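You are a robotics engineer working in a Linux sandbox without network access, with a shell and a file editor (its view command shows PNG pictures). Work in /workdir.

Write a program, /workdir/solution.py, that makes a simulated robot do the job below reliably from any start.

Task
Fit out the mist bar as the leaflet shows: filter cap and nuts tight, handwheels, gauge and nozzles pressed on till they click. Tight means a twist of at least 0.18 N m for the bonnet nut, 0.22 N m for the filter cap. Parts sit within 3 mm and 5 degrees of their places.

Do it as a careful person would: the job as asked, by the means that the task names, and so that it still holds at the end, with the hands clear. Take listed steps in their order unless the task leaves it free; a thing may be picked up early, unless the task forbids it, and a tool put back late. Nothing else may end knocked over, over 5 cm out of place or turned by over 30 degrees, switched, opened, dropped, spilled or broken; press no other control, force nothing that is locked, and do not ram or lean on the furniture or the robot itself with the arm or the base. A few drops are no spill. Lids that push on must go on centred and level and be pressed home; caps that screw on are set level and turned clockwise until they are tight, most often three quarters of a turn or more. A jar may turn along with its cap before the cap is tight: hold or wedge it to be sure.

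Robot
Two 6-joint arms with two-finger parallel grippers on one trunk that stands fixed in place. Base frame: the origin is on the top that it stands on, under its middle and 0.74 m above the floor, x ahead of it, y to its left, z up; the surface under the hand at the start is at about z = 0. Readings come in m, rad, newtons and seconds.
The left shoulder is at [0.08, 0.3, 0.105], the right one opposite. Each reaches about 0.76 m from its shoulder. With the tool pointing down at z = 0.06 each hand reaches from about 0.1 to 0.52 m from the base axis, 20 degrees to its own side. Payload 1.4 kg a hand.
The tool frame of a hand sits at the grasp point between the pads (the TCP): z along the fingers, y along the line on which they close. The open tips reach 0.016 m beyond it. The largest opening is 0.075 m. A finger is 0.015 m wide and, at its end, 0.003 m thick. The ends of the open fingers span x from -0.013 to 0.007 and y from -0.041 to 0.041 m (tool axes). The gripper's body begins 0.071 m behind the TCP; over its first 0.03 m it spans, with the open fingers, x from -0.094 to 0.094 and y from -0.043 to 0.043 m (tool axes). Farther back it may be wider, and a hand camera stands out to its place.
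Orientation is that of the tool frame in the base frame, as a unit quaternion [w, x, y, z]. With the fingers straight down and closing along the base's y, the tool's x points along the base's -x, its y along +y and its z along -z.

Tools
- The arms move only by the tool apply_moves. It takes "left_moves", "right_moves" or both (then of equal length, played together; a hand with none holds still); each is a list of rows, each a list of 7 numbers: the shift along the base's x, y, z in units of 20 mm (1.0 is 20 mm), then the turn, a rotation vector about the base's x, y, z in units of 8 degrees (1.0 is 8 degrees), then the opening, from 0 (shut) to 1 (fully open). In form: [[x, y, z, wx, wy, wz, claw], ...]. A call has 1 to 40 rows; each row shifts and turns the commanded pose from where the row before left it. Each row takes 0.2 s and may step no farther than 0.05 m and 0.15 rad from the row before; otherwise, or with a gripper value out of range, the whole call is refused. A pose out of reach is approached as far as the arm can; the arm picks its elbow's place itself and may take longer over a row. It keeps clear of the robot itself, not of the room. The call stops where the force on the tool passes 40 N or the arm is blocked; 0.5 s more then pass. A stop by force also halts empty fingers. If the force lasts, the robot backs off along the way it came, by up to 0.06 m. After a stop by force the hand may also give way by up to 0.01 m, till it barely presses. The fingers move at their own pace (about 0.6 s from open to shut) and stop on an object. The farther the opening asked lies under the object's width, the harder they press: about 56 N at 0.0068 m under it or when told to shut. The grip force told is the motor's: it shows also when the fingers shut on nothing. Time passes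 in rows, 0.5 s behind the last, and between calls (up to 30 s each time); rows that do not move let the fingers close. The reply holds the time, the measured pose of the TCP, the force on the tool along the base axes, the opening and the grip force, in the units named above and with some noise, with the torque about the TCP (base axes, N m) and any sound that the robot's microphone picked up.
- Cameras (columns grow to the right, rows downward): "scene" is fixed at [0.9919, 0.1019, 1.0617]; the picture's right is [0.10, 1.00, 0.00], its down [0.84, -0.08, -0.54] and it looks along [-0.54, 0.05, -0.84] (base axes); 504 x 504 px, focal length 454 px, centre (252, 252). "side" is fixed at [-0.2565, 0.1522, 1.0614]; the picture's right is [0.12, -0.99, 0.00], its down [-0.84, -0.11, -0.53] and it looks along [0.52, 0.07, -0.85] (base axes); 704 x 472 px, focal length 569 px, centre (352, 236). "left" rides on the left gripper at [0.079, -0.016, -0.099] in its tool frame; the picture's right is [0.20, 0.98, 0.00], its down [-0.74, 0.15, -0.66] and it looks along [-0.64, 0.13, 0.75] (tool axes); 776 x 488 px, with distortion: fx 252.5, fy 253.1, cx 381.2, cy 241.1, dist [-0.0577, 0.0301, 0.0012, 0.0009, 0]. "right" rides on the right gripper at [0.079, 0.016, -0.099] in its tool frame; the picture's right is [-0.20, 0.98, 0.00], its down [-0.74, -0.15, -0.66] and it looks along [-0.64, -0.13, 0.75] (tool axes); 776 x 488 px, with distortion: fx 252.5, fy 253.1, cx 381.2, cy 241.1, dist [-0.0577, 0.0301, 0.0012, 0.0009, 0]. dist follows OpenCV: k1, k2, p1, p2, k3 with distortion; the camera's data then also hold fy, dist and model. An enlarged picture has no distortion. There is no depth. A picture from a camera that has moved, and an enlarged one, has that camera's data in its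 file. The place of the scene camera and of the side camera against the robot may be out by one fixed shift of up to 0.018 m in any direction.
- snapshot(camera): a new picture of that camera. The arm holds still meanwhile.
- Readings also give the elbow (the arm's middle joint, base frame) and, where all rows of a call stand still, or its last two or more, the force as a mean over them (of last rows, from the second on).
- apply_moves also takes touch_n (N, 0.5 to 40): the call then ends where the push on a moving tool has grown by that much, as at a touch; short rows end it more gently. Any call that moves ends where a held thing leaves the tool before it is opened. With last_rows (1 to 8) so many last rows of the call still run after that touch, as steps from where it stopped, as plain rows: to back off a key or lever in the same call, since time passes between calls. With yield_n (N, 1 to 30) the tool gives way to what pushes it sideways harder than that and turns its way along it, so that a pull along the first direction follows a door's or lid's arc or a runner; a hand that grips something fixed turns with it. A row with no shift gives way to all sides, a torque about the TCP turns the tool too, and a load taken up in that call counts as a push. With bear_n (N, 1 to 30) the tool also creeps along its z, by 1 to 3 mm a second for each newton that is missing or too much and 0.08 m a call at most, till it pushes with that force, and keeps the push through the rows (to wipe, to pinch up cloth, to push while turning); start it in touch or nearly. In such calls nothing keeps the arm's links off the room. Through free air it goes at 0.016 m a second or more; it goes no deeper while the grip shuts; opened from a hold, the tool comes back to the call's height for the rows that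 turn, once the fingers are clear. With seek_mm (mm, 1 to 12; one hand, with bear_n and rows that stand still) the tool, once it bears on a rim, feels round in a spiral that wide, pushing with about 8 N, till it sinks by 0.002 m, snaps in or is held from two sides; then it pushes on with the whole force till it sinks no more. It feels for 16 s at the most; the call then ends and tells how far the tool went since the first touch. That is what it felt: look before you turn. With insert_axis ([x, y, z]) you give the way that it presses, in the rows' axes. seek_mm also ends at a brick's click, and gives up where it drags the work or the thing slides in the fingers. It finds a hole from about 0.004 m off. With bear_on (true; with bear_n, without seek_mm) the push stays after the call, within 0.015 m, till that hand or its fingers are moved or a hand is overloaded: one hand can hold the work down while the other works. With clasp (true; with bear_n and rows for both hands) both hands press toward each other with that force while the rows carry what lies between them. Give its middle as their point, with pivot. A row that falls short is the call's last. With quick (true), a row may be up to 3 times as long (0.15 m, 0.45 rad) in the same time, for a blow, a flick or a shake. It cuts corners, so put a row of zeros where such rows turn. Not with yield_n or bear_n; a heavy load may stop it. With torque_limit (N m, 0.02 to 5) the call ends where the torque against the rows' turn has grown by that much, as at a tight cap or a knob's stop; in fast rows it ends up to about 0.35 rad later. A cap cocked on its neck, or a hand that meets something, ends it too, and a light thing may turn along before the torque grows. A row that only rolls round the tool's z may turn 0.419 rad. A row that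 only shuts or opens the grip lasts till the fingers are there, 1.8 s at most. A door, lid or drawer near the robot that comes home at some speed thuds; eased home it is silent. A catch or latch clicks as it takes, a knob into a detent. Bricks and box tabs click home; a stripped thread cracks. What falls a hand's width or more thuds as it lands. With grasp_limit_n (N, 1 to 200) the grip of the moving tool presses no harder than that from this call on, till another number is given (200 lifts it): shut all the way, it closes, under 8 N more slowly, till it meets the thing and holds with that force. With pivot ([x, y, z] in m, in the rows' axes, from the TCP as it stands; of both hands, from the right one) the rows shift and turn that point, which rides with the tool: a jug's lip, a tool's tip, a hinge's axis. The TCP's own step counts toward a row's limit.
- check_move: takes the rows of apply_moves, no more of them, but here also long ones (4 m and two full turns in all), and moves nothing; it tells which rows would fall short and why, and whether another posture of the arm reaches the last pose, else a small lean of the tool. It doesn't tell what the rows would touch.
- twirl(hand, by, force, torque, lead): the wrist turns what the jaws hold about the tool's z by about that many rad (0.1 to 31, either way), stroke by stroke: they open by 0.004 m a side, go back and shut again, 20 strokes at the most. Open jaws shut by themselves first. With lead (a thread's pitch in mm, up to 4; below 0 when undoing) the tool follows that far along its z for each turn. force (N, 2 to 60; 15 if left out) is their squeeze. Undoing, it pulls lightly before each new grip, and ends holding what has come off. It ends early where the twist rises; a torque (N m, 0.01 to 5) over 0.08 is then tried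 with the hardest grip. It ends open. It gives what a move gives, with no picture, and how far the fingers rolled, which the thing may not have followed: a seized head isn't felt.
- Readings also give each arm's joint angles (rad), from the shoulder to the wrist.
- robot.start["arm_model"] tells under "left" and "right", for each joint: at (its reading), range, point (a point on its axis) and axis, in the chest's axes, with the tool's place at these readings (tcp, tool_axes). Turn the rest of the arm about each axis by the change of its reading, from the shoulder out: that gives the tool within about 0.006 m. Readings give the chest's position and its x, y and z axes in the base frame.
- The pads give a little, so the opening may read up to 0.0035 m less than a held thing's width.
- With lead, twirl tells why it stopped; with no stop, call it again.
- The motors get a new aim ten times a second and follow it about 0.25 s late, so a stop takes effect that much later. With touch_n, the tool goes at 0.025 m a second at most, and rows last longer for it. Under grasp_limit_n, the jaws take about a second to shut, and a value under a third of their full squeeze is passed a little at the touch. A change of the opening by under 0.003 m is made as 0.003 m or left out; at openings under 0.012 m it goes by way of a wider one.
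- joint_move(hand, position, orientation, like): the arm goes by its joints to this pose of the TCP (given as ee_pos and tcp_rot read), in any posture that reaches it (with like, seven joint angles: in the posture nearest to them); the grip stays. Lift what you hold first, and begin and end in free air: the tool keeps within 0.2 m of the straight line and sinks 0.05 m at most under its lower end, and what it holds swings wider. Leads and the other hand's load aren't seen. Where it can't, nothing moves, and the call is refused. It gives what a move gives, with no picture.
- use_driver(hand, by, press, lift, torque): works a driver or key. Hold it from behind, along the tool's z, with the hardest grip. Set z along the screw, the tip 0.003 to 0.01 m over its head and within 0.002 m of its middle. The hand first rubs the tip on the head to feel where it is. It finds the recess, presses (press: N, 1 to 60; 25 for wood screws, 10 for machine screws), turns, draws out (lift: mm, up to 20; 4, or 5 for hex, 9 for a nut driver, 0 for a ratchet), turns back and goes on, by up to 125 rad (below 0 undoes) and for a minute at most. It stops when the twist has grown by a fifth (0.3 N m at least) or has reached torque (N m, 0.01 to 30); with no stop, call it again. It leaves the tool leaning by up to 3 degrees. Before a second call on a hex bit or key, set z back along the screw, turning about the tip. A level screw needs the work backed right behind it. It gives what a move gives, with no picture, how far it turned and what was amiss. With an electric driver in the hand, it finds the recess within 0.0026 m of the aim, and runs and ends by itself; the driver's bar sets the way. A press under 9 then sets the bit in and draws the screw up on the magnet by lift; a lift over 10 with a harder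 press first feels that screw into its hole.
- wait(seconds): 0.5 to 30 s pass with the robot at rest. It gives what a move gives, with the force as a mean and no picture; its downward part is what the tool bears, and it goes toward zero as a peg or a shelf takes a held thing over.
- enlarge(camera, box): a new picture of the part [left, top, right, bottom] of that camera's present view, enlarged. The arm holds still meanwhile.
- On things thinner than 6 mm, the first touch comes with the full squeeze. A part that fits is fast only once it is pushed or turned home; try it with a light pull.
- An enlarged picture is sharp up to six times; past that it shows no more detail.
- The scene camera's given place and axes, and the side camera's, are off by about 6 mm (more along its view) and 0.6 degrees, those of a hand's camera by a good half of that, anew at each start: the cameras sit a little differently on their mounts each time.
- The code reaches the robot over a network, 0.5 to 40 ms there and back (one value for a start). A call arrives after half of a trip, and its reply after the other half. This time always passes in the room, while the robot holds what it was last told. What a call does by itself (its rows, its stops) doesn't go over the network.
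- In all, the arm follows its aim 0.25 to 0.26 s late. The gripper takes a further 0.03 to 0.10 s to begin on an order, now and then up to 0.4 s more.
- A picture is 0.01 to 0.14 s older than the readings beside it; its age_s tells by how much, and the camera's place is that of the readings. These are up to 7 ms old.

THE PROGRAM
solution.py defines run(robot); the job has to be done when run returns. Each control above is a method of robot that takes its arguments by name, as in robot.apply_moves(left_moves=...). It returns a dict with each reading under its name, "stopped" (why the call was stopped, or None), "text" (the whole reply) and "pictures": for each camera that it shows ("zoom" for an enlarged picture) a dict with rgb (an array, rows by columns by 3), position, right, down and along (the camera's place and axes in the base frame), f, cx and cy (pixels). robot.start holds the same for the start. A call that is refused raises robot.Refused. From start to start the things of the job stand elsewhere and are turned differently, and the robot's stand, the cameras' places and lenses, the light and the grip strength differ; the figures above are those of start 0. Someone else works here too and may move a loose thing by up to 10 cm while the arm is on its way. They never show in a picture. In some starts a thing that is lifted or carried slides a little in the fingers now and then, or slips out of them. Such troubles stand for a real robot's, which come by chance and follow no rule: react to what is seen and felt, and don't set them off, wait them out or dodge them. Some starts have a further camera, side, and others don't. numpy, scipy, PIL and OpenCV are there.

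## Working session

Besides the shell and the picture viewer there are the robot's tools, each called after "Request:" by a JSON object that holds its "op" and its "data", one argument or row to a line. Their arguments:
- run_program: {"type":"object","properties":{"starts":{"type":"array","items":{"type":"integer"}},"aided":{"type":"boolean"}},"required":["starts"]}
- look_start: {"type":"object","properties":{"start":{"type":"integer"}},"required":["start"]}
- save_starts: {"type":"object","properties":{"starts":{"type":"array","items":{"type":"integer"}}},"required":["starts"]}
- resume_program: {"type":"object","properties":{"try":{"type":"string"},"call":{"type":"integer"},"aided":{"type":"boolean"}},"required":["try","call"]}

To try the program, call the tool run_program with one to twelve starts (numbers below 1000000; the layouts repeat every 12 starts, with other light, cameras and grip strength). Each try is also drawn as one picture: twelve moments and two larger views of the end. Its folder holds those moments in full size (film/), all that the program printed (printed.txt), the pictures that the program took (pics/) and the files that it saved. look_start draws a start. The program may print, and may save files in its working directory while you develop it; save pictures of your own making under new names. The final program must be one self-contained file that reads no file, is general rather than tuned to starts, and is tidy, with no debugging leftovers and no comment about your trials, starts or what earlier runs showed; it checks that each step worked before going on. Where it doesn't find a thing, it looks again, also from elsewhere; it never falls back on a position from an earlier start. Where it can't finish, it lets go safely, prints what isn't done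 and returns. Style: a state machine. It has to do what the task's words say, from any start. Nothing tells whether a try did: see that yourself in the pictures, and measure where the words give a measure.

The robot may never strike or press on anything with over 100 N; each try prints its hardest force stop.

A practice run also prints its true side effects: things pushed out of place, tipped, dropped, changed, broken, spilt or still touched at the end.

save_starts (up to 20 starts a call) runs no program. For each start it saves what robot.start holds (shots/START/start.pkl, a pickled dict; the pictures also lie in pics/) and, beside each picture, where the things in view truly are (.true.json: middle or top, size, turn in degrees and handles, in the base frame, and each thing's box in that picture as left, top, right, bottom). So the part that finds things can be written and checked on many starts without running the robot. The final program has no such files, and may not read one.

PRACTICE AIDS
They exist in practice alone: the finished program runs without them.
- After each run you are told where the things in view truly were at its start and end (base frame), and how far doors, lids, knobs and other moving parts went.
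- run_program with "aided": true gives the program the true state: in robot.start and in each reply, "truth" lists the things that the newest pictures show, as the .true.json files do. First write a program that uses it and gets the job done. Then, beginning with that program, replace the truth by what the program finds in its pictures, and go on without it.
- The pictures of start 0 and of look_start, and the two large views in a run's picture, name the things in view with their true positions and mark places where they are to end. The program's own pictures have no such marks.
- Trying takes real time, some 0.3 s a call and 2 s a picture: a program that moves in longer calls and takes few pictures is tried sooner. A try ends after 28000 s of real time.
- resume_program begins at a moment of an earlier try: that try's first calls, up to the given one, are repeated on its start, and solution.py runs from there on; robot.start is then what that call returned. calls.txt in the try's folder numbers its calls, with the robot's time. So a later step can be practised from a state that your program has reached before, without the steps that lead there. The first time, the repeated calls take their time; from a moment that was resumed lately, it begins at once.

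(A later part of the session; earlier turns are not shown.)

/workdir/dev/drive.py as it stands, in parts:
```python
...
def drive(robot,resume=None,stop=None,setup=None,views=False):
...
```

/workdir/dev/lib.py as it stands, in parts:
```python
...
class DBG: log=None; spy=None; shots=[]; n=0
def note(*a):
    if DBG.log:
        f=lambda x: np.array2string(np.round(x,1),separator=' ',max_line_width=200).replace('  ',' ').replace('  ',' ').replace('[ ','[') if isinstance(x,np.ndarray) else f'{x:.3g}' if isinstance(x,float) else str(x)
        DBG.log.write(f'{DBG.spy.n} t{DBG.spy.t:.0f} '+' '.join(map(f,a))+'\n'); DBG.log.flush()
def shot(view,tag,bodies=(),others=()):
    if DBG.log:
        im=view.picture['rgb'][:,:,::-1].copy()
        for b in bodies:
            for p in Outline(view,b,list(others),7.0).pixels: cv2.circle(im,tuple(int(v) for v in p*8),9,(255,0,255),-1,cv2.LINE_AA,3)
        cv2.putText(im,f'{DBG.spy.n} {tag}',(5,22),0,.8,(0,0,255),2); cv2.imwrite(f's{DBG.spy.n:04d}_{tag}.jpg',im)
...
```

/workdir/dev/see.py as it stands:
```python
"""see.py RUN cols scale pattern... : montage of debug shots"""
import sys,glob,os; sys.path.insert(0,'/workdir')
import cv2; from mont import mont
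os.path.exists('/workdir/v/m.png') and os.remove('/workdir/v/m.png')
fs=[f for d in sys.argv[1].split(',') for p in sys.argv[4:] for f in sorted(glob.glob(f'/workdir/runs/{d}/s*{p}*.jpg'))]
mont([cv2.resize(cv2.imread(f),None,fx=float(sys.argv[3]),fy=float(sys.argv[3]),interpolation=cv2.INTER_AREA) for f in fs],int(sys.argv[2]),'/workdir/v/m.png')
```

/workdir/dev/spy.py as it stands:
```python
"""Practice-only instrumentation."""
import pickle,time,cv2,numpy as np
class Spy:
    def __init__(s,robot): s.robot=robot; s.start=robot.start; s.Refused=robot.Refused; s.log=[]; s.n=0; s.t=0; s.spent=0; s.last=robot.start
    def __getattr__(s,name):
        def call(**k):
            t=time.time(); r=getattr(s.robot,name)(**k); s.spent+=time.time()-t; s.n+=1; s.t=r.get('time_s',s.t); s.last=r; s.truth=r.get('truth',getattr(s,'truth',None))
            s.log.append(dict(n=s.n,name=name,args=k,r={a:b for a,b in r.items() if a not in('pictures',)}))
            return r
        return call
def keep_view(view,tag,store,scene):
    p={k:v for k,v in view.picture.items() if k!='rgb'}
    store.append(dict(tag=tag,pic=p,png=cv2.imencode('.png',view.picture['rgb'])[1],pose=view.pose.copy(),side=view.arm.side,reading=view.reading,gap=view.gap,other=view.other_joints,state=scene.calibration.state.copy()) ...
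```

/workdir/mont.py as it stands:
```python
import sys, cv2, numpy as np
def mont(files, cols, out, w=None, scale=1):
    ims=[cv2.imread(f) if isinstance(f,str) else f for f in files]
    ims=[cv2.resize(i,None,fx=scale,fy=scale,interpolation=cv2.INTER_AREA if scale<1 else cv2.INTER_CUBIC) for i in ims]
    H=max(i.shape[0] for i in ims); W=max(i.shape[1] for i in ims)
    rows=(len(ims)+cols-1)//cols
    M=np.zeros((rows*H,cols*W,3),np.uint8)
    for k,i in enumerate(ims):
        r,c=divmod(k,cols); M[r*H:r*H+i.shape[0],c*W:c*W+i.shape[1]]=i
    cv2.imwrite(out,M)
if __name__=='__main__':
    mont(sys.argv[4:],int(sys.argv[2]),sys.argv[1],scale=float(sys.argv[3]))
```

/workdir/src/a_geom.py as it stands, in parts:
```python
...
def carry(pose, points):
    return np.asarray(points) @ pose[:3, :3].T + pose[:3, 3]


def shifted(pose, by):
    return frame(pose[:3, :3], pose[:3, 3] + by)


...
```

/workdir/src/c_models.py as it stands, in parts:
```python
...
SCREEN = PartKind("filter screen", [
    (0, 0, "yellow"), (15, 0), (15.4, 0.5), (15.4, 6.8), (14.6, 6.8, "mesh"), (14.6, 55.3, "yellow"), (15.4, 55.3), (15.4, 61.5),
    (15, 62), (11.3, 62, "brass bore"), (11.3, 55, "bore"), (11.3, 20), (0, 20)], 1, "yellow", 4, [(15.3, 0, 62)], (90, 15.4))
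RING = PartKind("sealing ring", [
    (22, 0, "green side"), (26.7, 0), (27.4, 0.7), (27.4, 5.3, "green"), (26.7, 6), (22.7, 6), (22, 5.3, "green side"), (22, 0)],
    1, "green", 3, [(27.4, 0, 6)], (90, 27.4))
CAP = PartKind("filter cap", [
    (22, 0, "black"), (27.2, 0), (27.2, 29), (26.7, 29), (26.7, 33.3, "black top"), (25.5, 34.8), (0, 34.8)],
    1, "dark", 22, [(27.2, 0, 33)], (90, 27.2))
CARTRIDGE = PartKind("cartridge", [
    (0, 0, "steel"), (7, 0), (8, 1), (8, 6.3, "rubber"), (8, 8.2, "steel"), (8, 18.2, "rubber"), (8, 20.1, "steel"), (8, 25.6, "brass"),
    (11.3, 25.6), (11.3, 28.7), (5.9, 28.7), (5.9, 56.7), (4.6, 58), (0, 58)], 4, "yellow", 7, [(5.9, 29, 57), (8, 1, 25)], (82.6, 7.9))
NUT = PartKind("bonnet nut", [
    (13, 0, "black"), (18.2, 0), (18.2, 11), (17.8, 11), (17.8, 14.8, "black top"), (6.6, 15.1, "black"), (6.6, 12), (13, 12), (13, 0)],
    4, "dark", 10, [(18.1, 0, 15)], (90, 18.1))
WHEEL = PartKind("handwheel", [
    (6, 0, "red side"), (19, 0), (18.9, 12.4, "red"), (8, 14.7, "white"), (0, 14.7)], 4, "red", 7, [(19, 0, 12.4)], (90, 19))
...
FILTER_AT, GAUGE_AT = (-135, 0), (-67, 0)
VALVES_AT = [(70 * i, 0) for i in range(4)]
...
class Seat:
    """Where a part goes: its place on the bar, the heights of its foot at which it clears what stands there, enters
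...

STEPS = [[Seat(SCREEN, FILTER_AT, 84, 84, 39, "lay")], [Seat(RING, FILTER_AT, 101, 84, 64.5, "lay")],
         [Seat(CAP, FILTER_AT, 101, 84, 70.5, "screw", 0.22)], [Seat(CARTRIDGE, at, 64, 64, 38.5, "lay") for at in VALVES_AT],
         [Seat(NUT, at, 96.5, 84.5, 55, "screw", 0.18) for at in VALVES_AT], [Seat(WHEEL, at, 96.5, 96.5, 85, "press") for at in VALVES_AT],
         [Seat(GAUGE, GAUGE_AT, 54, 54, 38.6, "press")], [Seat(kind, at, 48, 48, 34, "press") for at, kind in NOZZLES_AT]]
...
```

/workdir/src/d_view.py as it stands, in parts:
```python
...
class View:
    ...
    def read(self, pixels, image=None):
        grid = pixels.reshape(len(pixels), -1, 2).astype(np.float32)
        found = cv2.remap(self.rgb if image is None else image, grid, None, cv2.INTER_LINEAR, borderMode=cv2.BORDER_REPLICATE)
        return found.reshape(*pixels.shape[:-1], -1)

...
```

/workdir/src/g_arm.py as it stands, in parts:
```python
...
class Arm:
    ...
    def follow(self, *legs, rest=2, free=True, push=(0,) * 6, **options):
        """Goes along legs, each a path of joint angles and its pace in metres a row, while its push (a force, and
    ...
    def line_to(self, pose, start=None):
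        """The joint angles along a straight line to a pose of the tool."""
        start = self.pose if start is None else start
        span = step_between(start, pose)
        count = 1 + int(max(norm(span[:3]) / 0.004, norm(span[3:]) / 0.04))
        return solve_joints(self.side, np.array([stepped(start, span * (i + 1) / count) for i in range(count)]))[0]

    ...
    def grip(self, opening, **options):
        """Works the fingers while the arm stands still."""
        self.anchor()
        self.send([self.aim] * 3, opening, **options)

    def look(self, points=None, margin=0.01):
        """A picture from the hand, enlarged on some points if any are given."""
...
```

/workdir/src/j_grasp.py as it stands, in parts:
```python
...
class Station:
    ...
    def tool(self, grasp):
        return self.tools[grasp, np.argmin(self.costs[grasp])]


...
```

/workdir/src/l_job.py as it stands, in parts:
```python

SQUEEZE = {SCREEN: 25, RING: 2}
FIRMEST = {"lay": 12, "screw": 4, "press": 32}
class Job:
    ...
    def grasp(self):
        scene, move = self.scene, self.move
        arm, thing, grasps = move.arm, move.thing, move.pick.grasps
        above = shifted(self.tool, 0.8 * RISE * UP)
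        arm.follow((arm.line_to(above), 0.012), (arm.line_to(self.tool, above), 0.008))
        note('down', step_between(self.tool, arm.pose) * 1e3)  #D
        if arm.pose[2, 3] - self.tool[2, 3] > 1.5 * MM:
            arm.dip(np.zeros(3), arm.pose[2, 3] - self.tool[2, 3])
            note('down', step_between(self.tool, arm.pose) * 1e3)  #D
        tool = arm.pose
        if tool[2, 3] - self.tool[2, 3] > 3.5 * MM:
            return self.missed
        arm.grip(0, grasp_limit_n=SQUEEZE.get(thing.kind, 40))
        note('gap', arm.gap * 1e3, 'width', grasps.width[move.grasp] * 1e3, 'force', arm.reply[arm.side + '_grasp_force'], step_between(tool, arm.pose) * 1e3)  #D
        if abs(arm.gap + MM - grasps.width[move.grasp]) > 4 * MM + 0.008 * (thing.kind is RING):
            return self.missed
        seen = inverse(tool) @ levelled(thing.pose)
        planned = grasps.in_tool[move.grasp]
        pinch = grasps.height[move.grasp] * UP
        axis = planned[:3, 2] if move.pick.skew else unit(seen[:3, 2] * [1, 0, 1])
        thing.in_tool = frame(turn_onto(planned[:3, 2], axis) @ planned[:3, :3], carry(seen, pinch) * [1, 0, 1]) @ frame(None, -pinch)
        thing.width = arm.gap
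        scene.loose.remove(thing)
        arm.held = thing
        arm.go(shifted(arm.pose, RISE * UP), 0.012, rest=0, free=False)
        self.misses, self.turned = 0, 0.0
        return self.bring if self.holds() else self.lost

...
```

View /workdir/v/m.png

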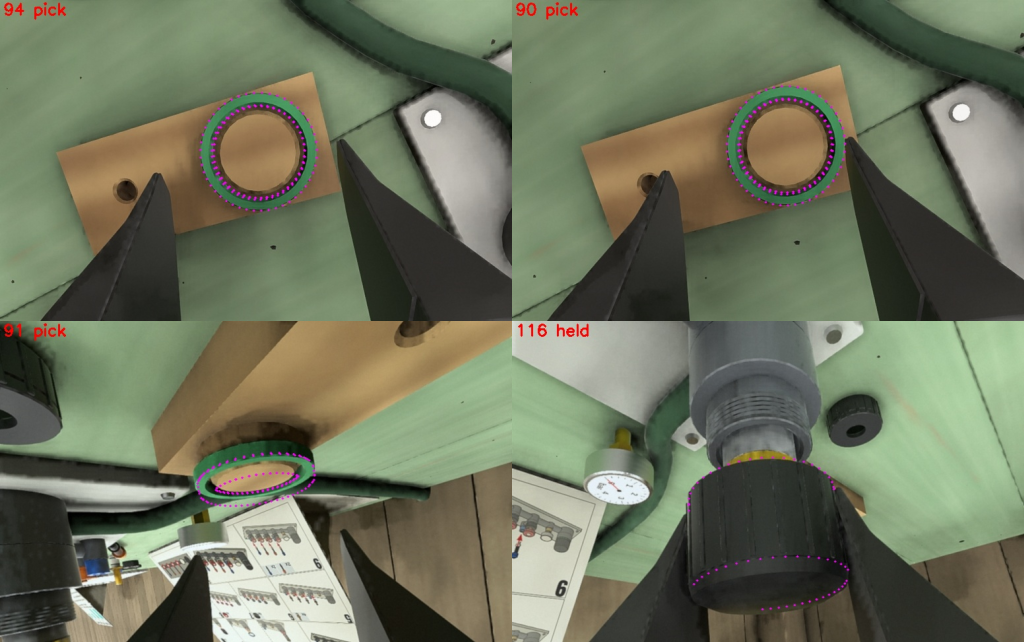

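```bash
cd /workdir; cat > solution.py <<'E'
import sys; sys.path.insert(0,'/workdir/dev')
from drive import *
def experiment(self):
    arm=self.move.arm; sc=self.scene
    def show(tag):
        v=sc.look(arm,carry(arm.pose,[(0,0,.01)]),.045); shot(v,tag); note(tag,'gap',arm.gap*1e3,arm.reply[arm.side+'_grasp_force'],arm.wrench[:3],[t for t in (DBG.spy.truth or []) if 'ring' in t['name']])
    above = shifted(self.tool, 0.8 * RISE * UP)
    arm.follow((arm.line_to(above), 0.012), (arm.line_to(self.tool, above), 0.008))
    arm.grip(0,grasp_limit_n=8); show('g8')
    arm.go(shifted(arm.pose,.004*UP),.003,free=False); show('up4')
    arm.go(shifted(arm.pose,.012*UP),.004,free=False); show('up16')
    for f in (12,18,26,40):
        arm.grip(0,grasp_limit_n=f); show(f'f{f}')
Job.experiment=experiment
def run(robot): drive(robot,resume='/workdir/runs/018_start6/c0095_grasp.pkl',setup=lambda job:'experiment')
E
```

```text
(no output)
```

Request:
{"op": "resume_program", "data": {
  "try": "018_start6",
  "call": 95,
  "aided": true
}}

```text
start 6: the program ran to its end; ended at 245 s after 16 calls; force stops 0; side effects: none; picture: runs/019_start6/film.png
truly, at the start (base frame, m): valve cartridge middle [0.599, -0.626, 0.029], turned -43.0 degrees; valve cartridge middle [0.284, -0.382, 0.029], turned -150.0 degrees; valve cartridge middle [0.33, -0.638, 0.029], turned 156.0 degrees; valve cartridge middle [0.484, -0.582, 0.029], turned -95.0 degrees; filter screen middle [0.513, -0.147, 0.031], turned -178.0 degrees; sealing ring middle [0.459, 0.061, 0.031], turned -103.0 degrees; bonnet nut middle [0.256, -0.275, 0.008], turned 88.0 degrees; red handwheel middle [0.143, -0.08, 0.008], turned -80.0 degrees; blue mist nozzle middle [0.139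, -0.43, 0.009], turned -106.0 degrees; bonnet nut middle [0.204, -0.087, 0.008], turned -101.0 degrees; red handwheel middle [0.261, -0.189, 0.008], turned 118.0 degrees; orange mist nozzle middle [0.577, -0.509, 0.009], turned 42.0 degrees; bonnet nut middle [0.257, -0.462, 0.008], turned 171.0 degrees; red handwheel middle [0.184, -0.204, 0.008], turned -121.0 degrees; orange mist nozzle middle [0.463, -0.364, 0.009], turned -81.0 degrees; bonnet nut middle [0.214, -0.549, 0.008], turned -21.0 degrees
truly, at the end (base frame, m): valve cartridge middle [0.599, -0.626, 0.029], turned -43.0 degrees; valve cartridge middle [0.284, -0.382, 0.029], turned -150.0 degrees; valve cartridge middle [0.33, -0.638, 0.029], turned 156.0 degrees; valve cartridge middle [0.484, -0.582, 0.029], turned -95.0 degrees; filter screen middle [0.35, -0.055, 0.071], turned 173.0 degrees; sealing ring middle [0.459, 0.057, 0.031], turned -100.0 degrees; bonnet nut middle [0.256, -0.275, 0.008], turned 88.0 degrees; red handwheel middle [0.143, -0.08, 0.008], turned -80.0 degrees; blue mist nozzle middle [0.139, -0.43, 0.009], turned -106.0 degrees; bonnet nut middle [0.204, -0.087, 0.008], turned -101.0 degrees; red handwheel middle [0.261, -0.189, 0.008], turned 118.0 degrees; orange mist nozzle middle [0.577, -0.509, 0.009], turned 42.0 degrees; bonnet nut middle [0.257, -0.462, 0.008], turned 171.0 degrees; red handwheel middle [0.184, -0.204, 0.008], turned -121.0 degrees; orange mist nozzle middle [0.463, -0.364, 0.009], turned -81.0 degrees; bonnet nut middle [0.214, -0.549, 0.008], turned -21.0 degrees
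```

```bash
cd /workdir; cut -c1-260 runs/019_start6/log.txt; python dev/see.py 019_start6 3 .5 g8 up4 up16
```

```text
95 t0 > experiment
98 t234 g8 gap 54.2 5.5 [0.4 0.6 0.5] [{'name': 'sealing ring', 'centre': [0.459, 0.058, 0.031], 'size': [0.055, 0.055, 0.006], 'yaw': -102.0, 'tilt': 0, 'foot_top_z': [0.028, 0.034]}]
100 t237 up4 gap 53.4 12.8 [1.4 2.2 0.9] [{'name': 'sealing ring', 'centre': [0.459, 0.058, 0.032], 'size': [0.055, 0.055, 0.006], 'yaw': -101.0, 'tilt': 2, 'foot_top_z': [0.028, 0.036]}]
101 t239 cut short: stopped in row 6 (right hand): the held thing left the tool; the commanded pose is now the measured one []
102 t239 up16 gap 36.3 0.2 [-0.6 -0.2 -0.3] [{'name': 'sealing ring', 'centre': [0.459, 0.057, 0.031], 'size': [0.055, 0.055, 0.006], 'yaw': -100.0, 'tilt': 0, 'foot_top_z': [0.028, 0.034]}]
105 t241 f12 gap 9 0 [0.1 0.5 0.3] [{'name': 'sealing ring', 'centre': [0.459, 0.057, 0.031], 'size': [0.055, 0.055, 0.006], 'yaw': -100.0, 'tilt': 0, 'foot_top_z': [0.028, 0.034]}]
107 t242 f18 gap 0 46.4 [-0.3 -0.9 -0.8] [{'name': 'sealing ring', 'centre': [0.459, 0.057, 0.031], 'size': [0.055, 0.055, 0.006], 'yaw': -100.0, 'tilt': 0, 'foot_top_z': [0.028, 0.034]}]
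109 t243 f26 gap 0 45.9 [-0.5 -0.5 -0.1] [{'name': 'sealing ring', 'centre': [0.459, 0.057, 0.031], 'size': [0.055, 0.055, 0.006], 'yaw': -100.0, 'tilt': 0, 'foot_top_z': [0.028, 0.034]}]
111 t245 f40 gap 0 45.9 [-0.8 -0.7 0. ] [{'name': 'sealing ring', 'centre': [0.459, 0.057, 0.031], 'size': [0.055, 0.055, 0.006], 'yaw': -100.0, 'tilt': 0, 'foot_top_z': [0.028, 0.034]}]
111 t245 real 15 robot 14 cpu 2
```

View /workdir/v/m.png

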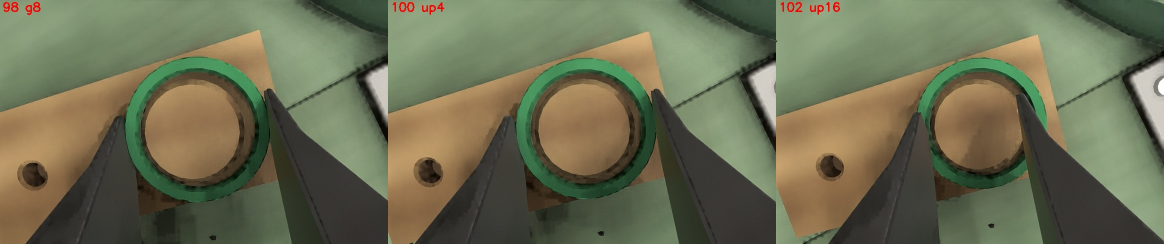

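```bash
cd /workdir; cat > solution.py <<'E'
import sys; sys.path.insert(0,'/workdir/dev')
from drive import *
def experiment(self):
    arm=self.move.arm; sc=self.scene
    def low(): return carry(arm.pose,[(x,y,.016) for x in (-.007,.007) for y in (-.035,.035)])[:,2]*1e3
    def show(tag):
        v=sc.look(arm,carry(arm.pose,[(0,0,.01)]),.045); shot(v,tag); note(tag,'gap',arm.gap*1e3,arm.reply[arm.side+'_grasp_force'],arm.wrench[:3],low(),[(t['centre'],t['tilt'],t['foot_top_z']) for t in (DBG.spy.truth or []) if 'ring' in t['name']])
    above = shifted(self.tool, 0.8 * RISE * UP)
    arm.follow((arm.line_to(above), 0.012), (arm.line_to(self.tool, above), 0.008))
    note('planned',low(),self.tool[:3,:3].ravel()*10,self.move.pick.grasps.in_tool[self.move.grasp][:3,3]*1e3)
    for i in range(6):
        arm.dip(np.zeros(3),.003); note('dip',low(),arm.wrench[:3])
    arm.dip(np.zeros(3),-.002); show('rest')
    arm.grip(0,grasp_limit_n=8); show('g8')
    arm.go(shifted(arm.pose,.004*UP),.003,free=False); show('up4')
    arm.go(shifted(arm.pose,.012*UP),.004,free=False); show('up16')
    for f in (12,18,26,40):
        arm.grip(0,grasp_limit_n=f); show(f'f{f}')
Job.experiment=experiment
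def run(robot): drive(robot,resume='/workdir/runs/018_start6/c0095_grasp.pkl',setup=lambda job:'experiment')
E
```

```text
(no output)
```

Request:
{"op": "resume_program", "data": {
  "try": "018_start6",
  "call": 95,
  "aided": true
}}

```text
start 6: the program ran to its end; ended at 254 s after 24 calls; force stops 0; side effects: none; picture: runs/020_start6/film.png
truly, at the start (base frame, m): valve cartridge middle [0.599, -0.626, 0.029], turned -43.0 degrees; valve cartridge middle [0.284, -0.382, 0.029], turned -150.0 degrees; valve cartridge middle [0.33, -0.638, 0.029], turned 156.0 degrees; valve cartridge middle [0.484, -0.582, 0.029], turned -95.0 degrees; filter screen middle [0.513, -0.147, 0.031], turned -178.0 degrees; sealing ring middle [0.459, 0.061, 0.031], turned -103.0 degrees; bonnet nut middle [0.256, -0.275, 0.008], turned 88.0 degrees; red handwheel middle [0.143, -0.08, 0.008], turned -80.0 degrees; blue mist nozzle middle [0.139, -0.43, 0.009], turned -106.0 degrees; bonnet nut middle [0.204, -0.087, 0.008], turned -101.0 degrees; red handwheel middle [0.261, -0.189, 0.008], turned 118.0 degrees; orange mist nozzle middle [0.577, -0.509, 0.009], turned 42.0 degrees; bonnet nut middle [0.257, -0.462, 0.008], turned 171.0 degrees; red handwheel middle [0.184, -0.204, 0.008], turned -121.0 degrees; orange mist nozzle middle [0.463, -0.364, 0.009], turned -81.0 degrees; bonnet nut middle [0.214, -0.549, 0.008], turned -21.0 degrees
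truly, at the end (base frame, m): valve cartridge middle [0.599, -0.626, 0.029], turned -43.0 degrees; valve cartridge middle [0.284, -0.382, 0.029], turned -150.0 degrees; valve cartridge middle [0.33, -0.638, 0.029], turned 156.0 degrees; valve cartridge middle [0.484, -0.582, 0.029], turned -95.0 degrees; filter screen middle [0.35, -0.055, 0.071], turned 173.0 degrees; sealing ring middle [0.46, 0.057, 0.031], turned -98.0 degrees; bonnet nut middle [0.256, -0.275, 0.008], turned 88.0 degrees; red handwheel middle [0.143, -0.08, 0.008], turned -80.0 degrees; blue mist nozzle middle [0.139, -0.43, 0.009], turned -106.0 degrees; bonnet nut middle [0.204, -0.087, 0.008], turned -101.0 degrees; red handwheel middle [0.261, -0.189, 0.008], turned 118.0 degrees; orange mist nozzle middle [0.577, -0.509, 0.009], turned 42.0 degrees; bonnet nut middle [0.257, -0.462, 0.008], turned 171.0 degrees; red handwheel middle [0.184, -0.204, 0.008], turned -121.0 degrees; orange mist nozzle middle [0.463, -0.364, 0.009], turned -81.0 degrees; bonnet nut middle [0.214, -0.549, 0.008], turned -21.0 degrees
```

```bash
cd /workdir; cut -c1-200 runs/020_start6/log.txt; python dev/see.py 020_start6 3 .5 g8 up16 f40
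```

```text
95 t0 > experiment
96 t232 planned [23.1 23.5 30.1 30.5] [8.1 -3.4 4.7 -3. -9.4 -1.7 5. 0. -8.7] [-2. 0. 14.5]
97 t234 dip [19.4 20.3 26.4 27.3] [0.3 0.4 0.6]
98 t235 dip [19.2 20.2 26.2 27.1] [-0.6 -0.8 0. ]
99 t236 dip [18.8 19.8 25.8 26.8] [-3.6 -4.7 0. ]
100 t238 dip [18.8 19.8 25.8 26.8] [-1.8 -4.8 -0.5]
101 t239 dip [18.8 19.8 25.8 26.8] [-2.3 -4.3 0.9]
102 t240 dip [18.9 20. 25.9 27. ] [-4.1 -7.3 0. ]
104 t242 rest gap 68.3 0 [0.5 0.2 -0.9] [18.9 20. 25.9 26.9] [([0.459, 0.061, 0.031], 0, [0.028, 0.034])]
106 t244 g8 gap 53.8 8.7 [0.7 -0.7 0.7] [18.9 20. 25.9 26.9] [([0.459, 0.057, 0.031], 0, [0.028, 0.034])]
108 t246 up4 gap 53.4 8.6 [-1.5 -2.8 -0.9] [24.2 25.2 31.2 32.2] [([0.459, 0.058, 0.031], 0, [0.028, 0.034])]
109 t248 cut short: stopped in row 6 (right hand): the held thing left the tool; the commanded pose is now the measured one []
110 t248 up16 gap 34.7 0.1 [1.4 -1.4 -0.6] [35.7 36.7 42.7 43.7] [([0.46, 0.057, 0.031], 0, [0.028, 0.034])]
113 t250 f12 gap 4.3 0 [-0.2 -0.4 0.5] [35.5 36.6 42.5 43.6] [([0.46, 0.057, 0.031], 0, [0.028, 0.034])]
115 t252 f18 gap 0 30.8 [-1.2 0.2 0.3] [35.5 36.6 42.5 43.6] [([0.46, 0.057, 0.031], 0, [0.028, 0.034])]
117 t253 f26 gap 0 31.5 [-0.1 -0.5 0. ] [35.5 36.6 42.5 43.6] [([0.46, 0.057, 0.031], 0, [0.028, 0.034])]
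119 t254 f40 gap 0 30.9 [0. -0.8 1. ] [35.5 36.6 42.5 43.6] [([0.46, 0.057, 0.031], 0, [0.028, 0.034])]
119 t254 real 24 robot 23 cpu 1
```

```bash
cd /workdir; python - <<'E'
import cv2
from mont import mont
a=cv2.imread('runs/020_start6/s0106_g8.jpg')[60:420,180:620]; b=cv2.imread('runs/020_start6/s0108_up4.jpg')[60:420,180:620]; c=cv2.resize(cv2.imread('runs/018_start3/s0091_pick.jpg')[130:310,270:490],None,fx=2,fy=2)
mont([a,b,c],3,'v/m.png')
E
```

```text
(no output)
```

View /workdir/v/m.png

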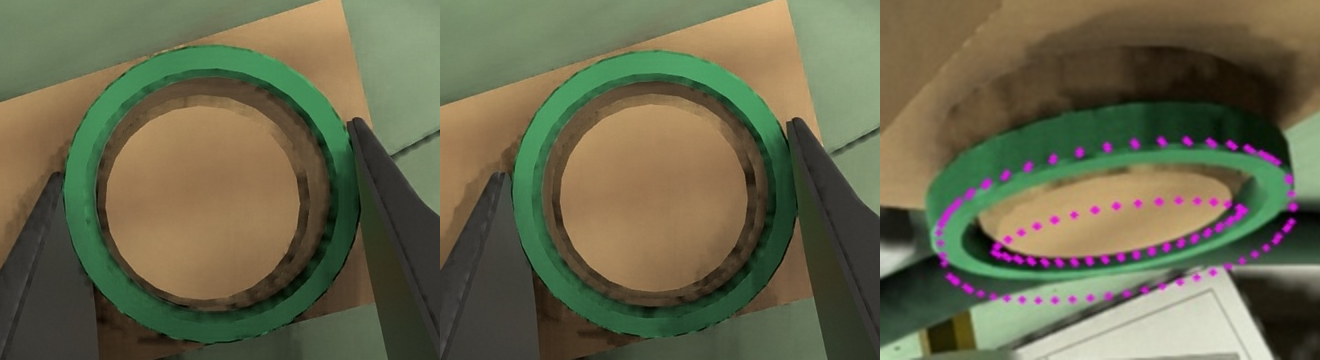

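```bash
cd /workdir; python - <<'E'
s=open('solution.py').read()
a=s.index("    for i in range(6):"); b=s.index("Job.experiment")
s=s[:a]+'''    for f in (15,25,40):
        arm.grip(0,grasp_limit_n=f); show(f'g{f}')
        arm.go(shifted(arm.pose,.005*UP),.003,free=False); show('up5')
        if arm.gap<.04: break
        z=[t['foot_top_z'][0] for t in DBG.spy.truth if 'ring' in t['name']]
        if z and z[0]>.03:
            arm.go(shifted(arm.pose,.02*UP),.004,free=False); show('up25')
            for f in (25,40): arm.grip(0,grasp_limit_n=f); show(f'f{f}')
            break
        arm.grip(.066); arm.go(self.tool,.004)
'''+s[b:]
open('solution.py','w').write(s)
E
```

```text
(no output)
```

Request:
{"op": "resume_program", "data": {
  "try": "018_start6",
  "call": 95,
  "aided": true
}}

```text
start 6: the program ran to its end; ended at 244 s after 11 calls; force stops 0; side effects: none; picture: runs/021_start6/film.png
truly, at the start (base frame, m): valve cartridge middle [0.599, -0.626, 0.029], turned -43.0 degrees; valve cartridge middle [0.284, -0.382, 0.029], turned -150.0 degrees; valve cartridge middle [0.33, -0.638, 0.029], turned 156.0 degrees; valve cartridge middle [0.484, -0.582, 0.029], turned -95.0 degrees; filter screen middle [0.513, -0.147, 0.031], turned -178.0 degrees; sealing ring middle [0.459, 0.061, 0.031], turned -103.0 degrees; bonnet nut middle [0.256, -0.275, 0.008], turned 88.0 degrees; red handwheel middle [0.143, -0.08, 0.008], turned -80.0 degrees; blue mist nozzle middle [0.139, -0.43, 0.009], turned -106.0 degrees; bonnet nut middle [0.204, -0.087, 0.008], turned -101.0 degrees; red handwheel middle [0.261, -0.189, 0.008], turned 118.0 degrees; orange mist nozzle middle [0.577, -0.509, 0.009], turned 42.0 degrees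; bonnet nut middle [0.257, -0.462, 0.008], turned 171.0 degrees; red handwheel middle [0.184, -0.204, 0.008], turned -121.0 degrees; orange mist nozzle middle [0.463, -0.364, 0.009], turned -81.0 degrees; bonnet nut middle [0.214, -0.549, 0.008], turned -21.0 degrees
truly, at the end (base frame, m): valve cartridge middle [0.599, -0.626, 0.029], turned -43.0 degrees; valve cartridge middle [0.284, -0.382, 0.029], turned -150.0 degrees; valve cartridge middle [0.33, -0.638, 0.029], turned 156.0 degrees; valve cartridge middle [0.484, -0.582, 0.029], turned -95.0 degrees; filter screen middle [0.35, -0.055, 0.071], turned 173.0 degrees; sealing ring middle [0.459, 0.06, 0.031], turned -99.0 degrees; bonnet nut middle [0.256, -0.275, 0.008], turned 88.0 degrees; red handwheel middle [0.143, -0.08, 0.008], turned -80.0 degrees; blue mist nozzle middle [0.139, -0.43, 0.009], turned -106.0 degrees; bonnet nut middle [0.204, -0.087, 0.008], turned -101.0 degrees; red handwheel middle [0.261, -0.189, 0.008], turned 118.0 degrees; orange mist nozzle middle [0.577, -0.509, 0.009], turned 42.0 degrees; bonnet nut middle [0.257, -0.462, 0.008], turned 171.0 degrees; red handwheel middle [0.184, -0.204, 0.008], turned -121.0 degrees; orange mist nozzle middle [0.463, -0.364, 0.009], turned -81.0 degrees; bonnet nut middle [0.214, -0.549, 0.008], turned -21.0 degrees
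```

```bash
cd /workdir; cut -c1-200 runs/021_start6/log.txt
```

```text
95 t0 > experiment
96 t232 planned [23.1 23.5 30.1 30.5] [8.1 -3.4 4.7 -3. -9.4 -1.7 5. 0. -8.7] [-2. 0. 14.5]
98 t234 g15 gap 53.8 13.5 [0.2 -0.1 0.1] [23.1 23.5 30.1 30.5] [([0.459, 0.058, 0.031], 0, [0.028, 0.034])]
100 t237 up5 gap 53.4 19.3 [-0.3 0.2 -0.3] [28.5 29. 35.5 36. ] [([0.458, 0.058, 0.033], 1, [0.03, 0.037])]
104 t242 g25 gap 53.4 22.9 [-1.9 -3.3 0.3] [27. 27.1 34. 34.1] [([0.459, 0.06, 0.031], 0, [0.028, 0.034])]
105 t244 cut short: stopped in row 4 (right hand): the held thing left the tool; the commanded pose is now the measured one []
106 t244 up5 gap 39.4 0.1 [-1.1 0.2 0. ] [33. 33.4 39.9 40.3] [([0.459, 0.06, 0.031], 0, [0.028, 0.034])]
106 t244 real 15 robot 14 cpu 1
```

```bash
cd /workdir; python - <<'E'
s=open('solution.py').read()
a=s.index("    for f in (15,25,40):"); b=s.index("Job.experiment")
s=s[:a]+'''    for f in (25,25,40,8):
        for i in range(2):
            if low()[0]>23: arm.dip(np.zeros(3),(low()[0]-22)*1e-3)
        arm.grip(0,grasp_limit_n=f); show(f'g{f}')
        for i in range(4):
            arm.go(shifted(arm.pose,.003*UP),.003,free=False); show(f'up{i}')
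            if arm.gap<.05: break
        else:
            for f in (25,40): arm.grip(0,grasp_limit_n=f); show(f'f{f}')
            break
        arm.grip(.068); arm.go(self.tool,.004)
'''+s[b:]
open('solution.py','w').write(s)
E
```

```text
(no output)
```

Request:
{"op": "resume_program", "data": {
  "try": "018_start6",
  "call": 95,
  "aided": true
}}

```text
start 6: the program ran to its end; ended at 264 s after 25 calls; force stops 0; side effects: mb rest is still touched; mb seal is still touched; picture: runs/022_start6/film.png
truly, at the start (base frame, m): valve cartridge middle [0.599, -0.626, 0.029], turned -43.0 degrees; valve cartridge middle [0.284, -0.382, 0.029], turned -150.0 degrees; valve cartridge middle [0.33, -0.638, 0.029], turned 156.0 degrees; valve cartridge middle [0.484, -0.582, 0.029], turned -95.0 degrees; filter screen middle [0.513, -0.147, 0.031], turned -178.0 degrees; sealing ring middle [0.459, 0.061, 0.031], turned -103.0 degrees; bonnet nut middle [0.256, -0.275, 0.008], turned 88.0 degrees; red handwheel middle [0.143, -0.08, 0.008], turned -80.0 degrees; blue mist nozzle middle [0.139, -0.43, 0.009], turned -106.0 degrees; bonnet nut middle [0.204, -0.087, 0.008], turned -101.0 degrees; red handwheel middle [0.261, -0.189, 0.008], turned 118.0 degrees; orange mist nozzle middle [0.577, -0.509, 0.009], turned 42.0 degrees; bonnet nut middle [0.257, -0.462, 0.008], turned 171.0 degrees; red handwheel middle [0.184, -0.204, 0.008], turned -121.0 degrees; orange mist nozzle middle [0.463, -0.364, 0.009], turned -81.0 degrees; bonnet nut middle [0.214, -0.549, 0.008], turned -21.0 degrees
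truly, at the end (base frame, m): valve cartridge middle [0.599, -0.626, 0.029], turned -43.0 degrees; valve cartridge middle [0.284, -0.382, 0.029], turned -150.0 degrees; valve cartridge middle [0.33, -0.638, 0.029], turned 156.0 degrees; valve cartridge middle [0.484, -0.582, 0.029], turned -95.0 degrees; filter screen middle [0.35, -0.055, 0.071], turned 173.0 degrees; sealing ring middle [0.455, 0.054, 0.039], turned -99.0 degrees; bonnet nut middle [0.256, -0.275, 0.008], turned 88.0 degrees; red handwheel middle [0.143, -0.08, 0.008], turned -80.0 degrees; blue mist nozzle middle [0.139, -0.43, 0.009], turned -106.0 degrees; bonnet nut middle [0.204, -0.087, 0.008], turned -101.0 degrees; red handwheel middle [0.261, -0.189, 0.008], turned 118.0 degrees; orange mist nozzle middle [0.577, -0.509, 0.009], turned 42.0 degrees; bonnet nut middle [0.257, -0.462, 0.008], turned 171.0 degrees; red handwheel middle [0.184, -0.204, 0.008], turned -121.0 degrees; orange mist nozzle middle [0.463, -0.364, 0.009], turned -81.0 degrees; bonnet nut middle [0.214, -0.549, 0.008], turned -21.0 degrees
```

```bash
cd /workdir; cut -c1-200 runs/022_start6/log.txt
```

```text
95 t0 > experiment
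96 t232 planned [23.8 24. 30.8 31. ] [8.1 -3.4 4.7 -3. -9.4 -1.7 5. 0. -8.7] [-2. 0. 14.5]
99 t236 g25 gap 53.4 23.6 [-2.1 -3.3 -0.5] [19.4 20.2 26.4 27.2] [([0.459, 0.058, 0.031], 0, [0.028, 0.034])]
101 t238 up0 gap 53 24.9 [1.8 2.2 0.3] [23.4 24.5 30.4 31.5] [([0.46, 0.057, 0.033], 1, [0.029, 0.037])]
103 t240 up1 gap 25.4 19.2 [0.2 -2.3 0.3] [31.2 31.6 38.2 38.7] [([0.461, 0.059, 0.036], 1, [0.033, 0.04])]
108 t253 g25 gap 54.2 22.4 [-1.1 -3.3 -1.3] [19.6 20.5 26.6 27.5] [([0.46, 0.06, 0.033], 20, [0.02, 0.046])]
110 t255 up0 gap 54.2 22 [-0.3 -0.9 -1.2] [20.1 21.7 27. 28.6] [([0.459, 0.059, 0.034], 21, [0.021, 0.048])]
112 t257 up1 gap 54.2 21 [-0.3 -2.1 -0.6] [22.2 24.8 29.1 31.6] [([0.457, 0.057, 0.037], 22, [0.023, 0.05])]
114 t259 up2 gap 53.8 23.5 [0.8 0.1 0.7] [23.5 26.8 30.3 33.6] [([0.456, 0.055, 0.038], 23, [0.024, 0.052])]
116 t261 up3 gap 53.8 23.6 [-2.4 -5.2 -0.7] [24.8 28.6 31.6 35.3] [([0.455, 0.054, 0.039], 22, [0.026, 0.053])]
118 t262 f25 gap 53.8 23.4 [-2. -3.7 -2. ] [24.8 28.6 31.6 35.3] [([0.455, 0.054, 0.039], 22, [0.026, 0.053])]
120 t264 f40 gap 53.8 35.2 [-2. -5. -0.8] [24.9 28.6 31.7 35.4] [([0.455, 0.054, 0.039], 22, [0.026, 0.053])]
120 t264 real 37 robot 36 cpu 1
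```

```bash
cd /workdir; python dev/see.py 022_start6 3 .55 0101 0103 0108
```

```text
(no output)
```

View /workdir/v/m.png

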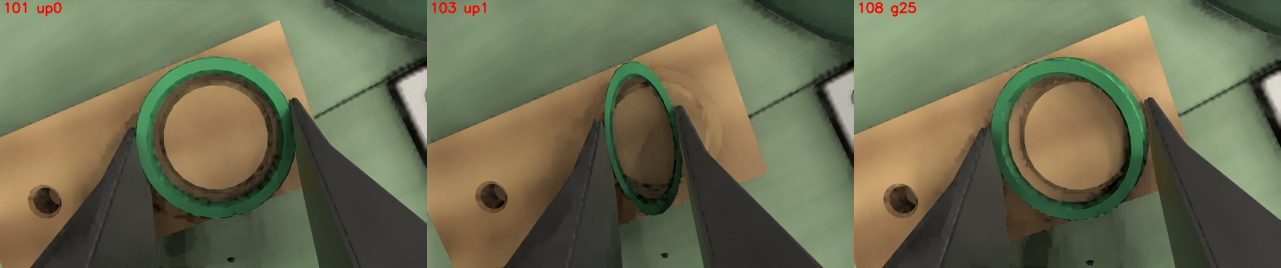

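```bash
cd /workdir
python - <<'E'
s=open('solution.py').read()
a=s.index("    for f in (25,25,40,8):"); b=s.index("Job.experiment")
s=s[:a]+'''    for op in (54,53,51,47):
        arm.grip(op*1e-3,grasp_limit_n=200); show(f'g{op}')
        arm.go(shifted(arm.pose,.005*UP),.003,free=False); show(f'up5')
        arm.go(shifted(arm.pose,.012*UP),.005,free=False); show(f'up17')
        arm.go(shifted(self.tool,.002*UP),.004,free=False); show('down')
        arm.grip(.068); arm.go(shifted(self.tool,.02*UP)); arm.go(self.tool,.006)
'''+s[b:]
s=s.replace("[(t['centre'],t['tilt'],t['foot_top_z'])","[(t['centre'],t['tilt'],t['foot_top_z'],t['size'])")
open('solution.py','w').write(s)
E
```

```text
(no output)
```

Request:
{"op": "resume_program", "data": {
  "try": "018_start6",
  "call": 95,
  "aided": true
}}

```text
start 6: the program ran to its end; ended at 302 s after 46 calls; force stops 0; side effects: none; picture: runs/023_start6/film.png
truly, at the start (base frame, m): valve cartridge middle [0.599, -0.626, 0.029], turned -43.0 degrees; valve cartridge middle [0.284, -0.382, 0.029], turned -150.0 degrees; valve cartridge middle [0.33, -0.638, 0.029], turned 156.0 degrees; valve cartridge middle [0.484, -0.582, 0.029], turned -95.0 degrees; filter screen middle [0.513, -0.147, 0.031], turned -178.0 degrees; sealing ring middle [0.459, 0.061, 0.031], turned -103.0 degrees; bonnet nut middle [0.256, -0.275, 0.008], turned 88.0 degrees; red handwheel middle [0.143, -0.08, 0.008], turned -80.0 degrees; blue mist nozzle middle [0.139, -0.43, 0.009], turned -106.0 degrees; bonnet nut middle [0.204, -0.087, 0.008], turned -101.0 degrees; red handwheel middle [0.261, -0.189, 0.008], turned 118.0 degrees; orange mist nozzle middle [0.577, -0.509, 0.009], turned 42.0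 degrees; bonnet nut middle [0.257, -0.462, 0.008], turned 171.0 degrees; red handwheel middle [0.184, -0.204, 0.008], turned -121.0 degrees; orange mist nozzle middle [0.463, -0.364, 0.009], turned -81.0 degrees; bonnet nut middle [0.214, -0.549, 0.008], turned -21.0 degrees
truly, at the end (base frame, m): valve cartridge middle [0.599, -0.626, 0.029], turned -43.0 degrees; valve cartridge middle [0.284, -0.382, 0.029], turned -150.0 degrees; valve cartridge middle [0.33, -0.638, 0.029], turned 156.0 degrees; valve cartridge middle [0.484, -0.582, 0.029], turned -95.0 degrees; filter screen middle [0.35, -0.055, 0.071], turned 173.0 degrees; sealing ring middle [0.46, 0.061, 0.031], turned -97.0 degrees; bonnet nut middle [0.256, -0.275, 0.008], turned 88.0 degrees; red handwheel middle [0.143, -0.08, 0.008], turned -80.0 degrees; blue mist nozzle middle [0.139, -0.43, 0.009], turned -106.0 degrees; bonnet nut middle [0.204, -0.087, 0.008], turned -101.0 degrees; red handwheel middle [0.261, -0.189, 0.008], turned 118.0 degrees; orange mist nozzle middle [0.577, -0.509, 0.009], turned 42.0 degrees; bonnet nut middle [0.257, -0.462, 0.008], turned 171.0 degrees; red handwheel middle [0.184, -0.204, 0.008], turned -121.0 degrees; orange mist nozzle middle [0.463, -0.364, 0.009], turned -81.0 degrees; bonnet nut middle [0.214, -0.549, 0.008], turned -21.0 degrees
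```

```bash
cd /workdir; cut -c1-200 runs/023_start6/log.txt
```

```text
95 t0 > experiment
96 t232 planned [24.4 24.5 31.4 31.5] [8.1 -3.4 4.7 -3. -9.4 -1.7 5. 0. -8.7] [-2. 0. 14.5]
98 t238 g54 gap 54.6 1.6 [-3.6 -6.6 0.1] [24.7 24.7 31.7 31.7] [([0.459, 0.059, 0.031], 0, [0.028, 0.035], [0.055, 0.055, 0.006])]
100 t240 up5 gap 54.2 0.1 [3.4 5. 2.3] [31.6 31.7 38.7 38.7] [([0.459, 0.059, 0.031], 0, [0.028, 0.034], [0.055, 0.055, 0.006])]
102 t243 up17 gap 54.2 0.1 [1.9 2.4 0.2] [44.5 44.8 51.5 51.8] [([0.459, 0.059, 0.031], 0, [0.028, 0.034], [0.055, 0.055, 0.006])]
104 t246 down gap 54.2 0.2 [2.1 1.6 1.4] [31.2 31.1 38.2 38.1] [([0.458, 0.058, 0.031], 4, [0.026, 0.037], [0.055, 0.055, 0.006])]
108 t254 cut short: stopped in row 3 (right hand): the held thing left the tool; the commanded pose is now the measured one []
109 t254 g53 gap 53 57.7 [-2. -2.9 0.2] [29.1 29. 36.1 36. ] [([0.46, 0.06, 0.031], 0, [0.028, 0.034], [0.055, 0.055, 0.006])]
112 t256 up5 gap 52.6 0 [0.3 1.1 -0.1] [33.4 33.6 40.5 40.6] [([0.46, 0.06, 0.031], 0, [0.028, 0.034], [0.055, 0.055, 0.006])]
114 t259 up17 gap 52.6 0 [1.7 3.3 1.2] [46. 46.2 53. 53.2] [([0.46, 0.06, 0.031], 0, [0.028, 0.034], [0.055, 0.055, 0.006])]
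116 t262 down gap 52.6 0 [-3.9 -6.9 -2.4] [26.7 26. 33.7 33. ] [([0.469, 0.08, 0.048], 79, [0.013, 0.082], [0.055, 0.055, 0.006])]
121 t270 g51 gap 50.7 0.1 [1.5 1.4 1.2] [27.6 27.3 34.6 34.3] [([0.459, 0.066, 0.031], 16, [0.018, 0.043], [0.055, 0.055, 0.006])]
123 t272 up5 gap 50.7 0.1 [0.1 -0.9 0. ] [31.6 31.4 38.6 38.4] [([0.459, 0.066, 0.031], 16, [0.018, 0.043], [0.055, 0.055, 0.006])]
125 t274 up17 gap 50.7 0.1 [0.6 -0.2 -1.5] [43.3 43.2 50.3 50.2] [([0.459, 0.066, 0.031], 16, [0.018, 0.043], [0.055, 0.055, 0.006])]
127 t277 down gap 50.7 0 [-1.1 -1.5 0.1] [27.6 27.6 34.6 34.6] [([0.459, 0.066, 0.031], 16, [0.018, 0.043], [0.055, 0.055, 0.006])]
132 t289 g47 gap 53.4 35.8 [1.8 4.2 -0.2] [23.6 23.2 30.6 30.2] [([0.46, 0.062, 0.034], 25, [0.019, 0.05], [0.055, 0.055, 0.006])]
134 t291 up5 gap 53.4 35.6 [1.1 0.3 -1.4] [24.9 25.1 31.9 32.1] [([0.459, 0.06, 0.036], 25, [0.02, 0.051], [0.055, 0.055, 0.006])]
136 t294 up17 gap 53.4 35.6 [0. 0.2 -2.8] [30.4 32.2 37.3 39.1] [([0.456, 0.057, 0.041], 26, [0.025, 0.058], [0.055, 0.055, 0.006])]
138 t296 down gap 53.4 35.4 [-0.4 -0.9 0.7] [25.2 25.2 32.2 32.2] [([0.46, 0.062, 0.036], 24, [0.02, 0.051], [0.055, 0.055, 0.006])]
141 t302 real 64 robot 62 cpu 2
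```

```bash
cd /workdir; python - <<'E'
def sub(path,a,b,n=1):
    s=open(path).read(); assert a in s,(path,a); open(path,'w').write(s.replace(a,b,n))
sub('src/l_job.py','''        arm.grip(0, grasp_limit_n=SQUEEZE.get(thing.kind, 40))
''','''        arm.grip(RING_GRIP * (thing.kind is RING), grasp_limit_n=SQUEEZE.get(thing.kind, 40))
''')
sub('src/l_job.py','SQUEEZE = {SCREEN: 25, RING: 2}','SQUEEZE = {SCREEN: 25, RING: 200}\nRING_GRIP = 0.051')
sub('src/c_models.py','''STEPS = [[Seat(SCREEN, FILTER_AT, 84, 84, 39, "lay")], [Seat(RING, FILTER_AT, 101, 84, 64.5, "lay")],
         [Seat(CAP, FILTER_AT, 101, 84, 70.5, "screw", 0.22)], [Seat(CARTRIDGE, at, 64, 64, 38.5, "lay") for at in VALVES_AT],
         [Seat(NUT, at, 96.5, 84.5, 55, "screw", 0.18) for at in VALVES_AT], [Seat(WHEEL, at, 96.5, 96.5, 85, "press") for at in VALVES_AT],''',
'''STEPS = [[Seat(SCREEN, FILTER_AT, 84, 84, 40, "lay")], [Seat(RING, FILTER_AT, 102, 84, 64.5, "lay")],
         [Seat(CAP, FILTER_AT, 102, 84, 70.5, "screw", 0.22)], [Seat(CARTRIDGE, at, 64, 64, 40.5, "lay") for at in VALVES_AT],
         [Seat(NUT, at, 98.5, 86.5, 55, "screw", 0.18) for at in VALVES_AT], [Seat(WHEEL, at, 98.5, 98.5, 88.5, "press") for at in VALVES_AT],''')
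E
cat > solution.py <<'E'
import sys; sys.path.insert(0,'/workdir/dev')
from drive import *
def ring(): return [(t['centre'],t['tilt'],t['foot_top_z']) for t in (DBG.spy.truth or []) if 'ring' in t['name']]
def stop(job,name):
    arm=job.move.arm
    if name in('bring','align','enter','push_home','lost','inspect','missed'):
        shot(job.scene.look(arm,carry(arm.pose,[(0,0,.02)]),.05),name); note(name,arm.gap*1e3,arm.reply[arm.side+'_grasp_force'],ring())
    return name in('choose','lost')
def run(robot): drive(robot,resume='/workdir/runs/018_start6/c0095_grasp.pkl',stop=stop)
E
```

```text
(no output)
```

Request:
{"op": "resume_program", "data": {
  "try": "018_start6",
  "call": 95,
  "aided": true
}}

```text
start 6: the program ran to its end; ended at 265 s after 25 calls; force stops 0; side effects: none; picture: runs/024_start6/film.png
truly, at the start (base frame, m): valve cartridge middle [0.599, -0.626, 0.029], turned -43.0 degrees; valve cartridge middle [0.284, -0.382, 0.029], turned -150.0 degrees; valve cartridge middle [0.33, -0.638, 0.029], turned 156.0 degrees; valve cartridge middle [0.484, -0.582, 0.029], turned -95.0 degrees; filter screen middle [0.513, -0.147, 0.031], turned -178.0 degrees; sealing ring middle [0.459, 0.061, 0.031], turned -103.0 degrees; bonnet nut middle [0.256, -0.275, 0.008], turned 88.0 degrees; red handwheel middle [0.143, -0.08, 0.008], turned -80.0 degrees; blue mist nozzle middle [0.139, -0.43, 0.009], turned -106.0 degrees; bonnet nut middle [0.204, -0.087, 0.008], turned -101.0 degrees; red handwheel middle [0.261, -0.189, 0.008], turned 118.0 degrees; orange mist nozzle middle [0.577, -0.509, 0.009], turned 42.0 degrees; bonnet nut middle [0.257, -0.462, 0.008], turned 171.0 degrees; red handwheel middle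 [0.184, -0.204, 0.008], turned -121.0 degrees; orange mist nozzle middle [0.463, -0.364, 0.009], turned -81.0 degrees; bonnet nut middle [0.214, -0.549, 0.008], turned -21.0 degrees
truly, at the end (base frame, m): valve cartridge middle [0.599, -0.626, 0.029], turned -43.0 degrees; valve cartridge middle [0.284, -0.382, 0.029], turned -150.0 degrees; valve cartridge middle [0.33, -0.638, 0.029], turned 156.0 degrees; valve cartridge middle [0.484, -0.582, 0.029], turned -95.0 degrees; filter screen middle [0.35, -0.055, 0.071], turned 173.0 degrees; sealing ring middle [0.46, 0.058, 0.031], turned -98.0 degrees; bonnet nut middle [0.256, -0.275, 0.008], turned 88.0 degrees; red handwheel middle [0.143, -0.08, 0.008], turned -80.0 degrees; blue mist nozzle middle [0.139, -0.43, 0.009], turned -106.0 degrees; bonnet nut middle [0.204, -0.087, 0.008], turned -101.0 degrees; red handwheel middle [0.261, -0.189, 0.008], turned 118.0 degrees; orange mist nozzle middle [0.577, -0.509, 0.009], turned 42.0 degrees; bonnet nut middle [0.257, -0.462, 0.008], turned 171.0 degrees; red handwheel middle [0.184, -0.204, 0.008], turned -121.0 degrees; orange mist nozzle middle [0.463, -0.364, 0.009], turned -81.0 degrees; bonnet nut middle [0.214, -0.549, 0.008], turned -21.0 degrees
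```

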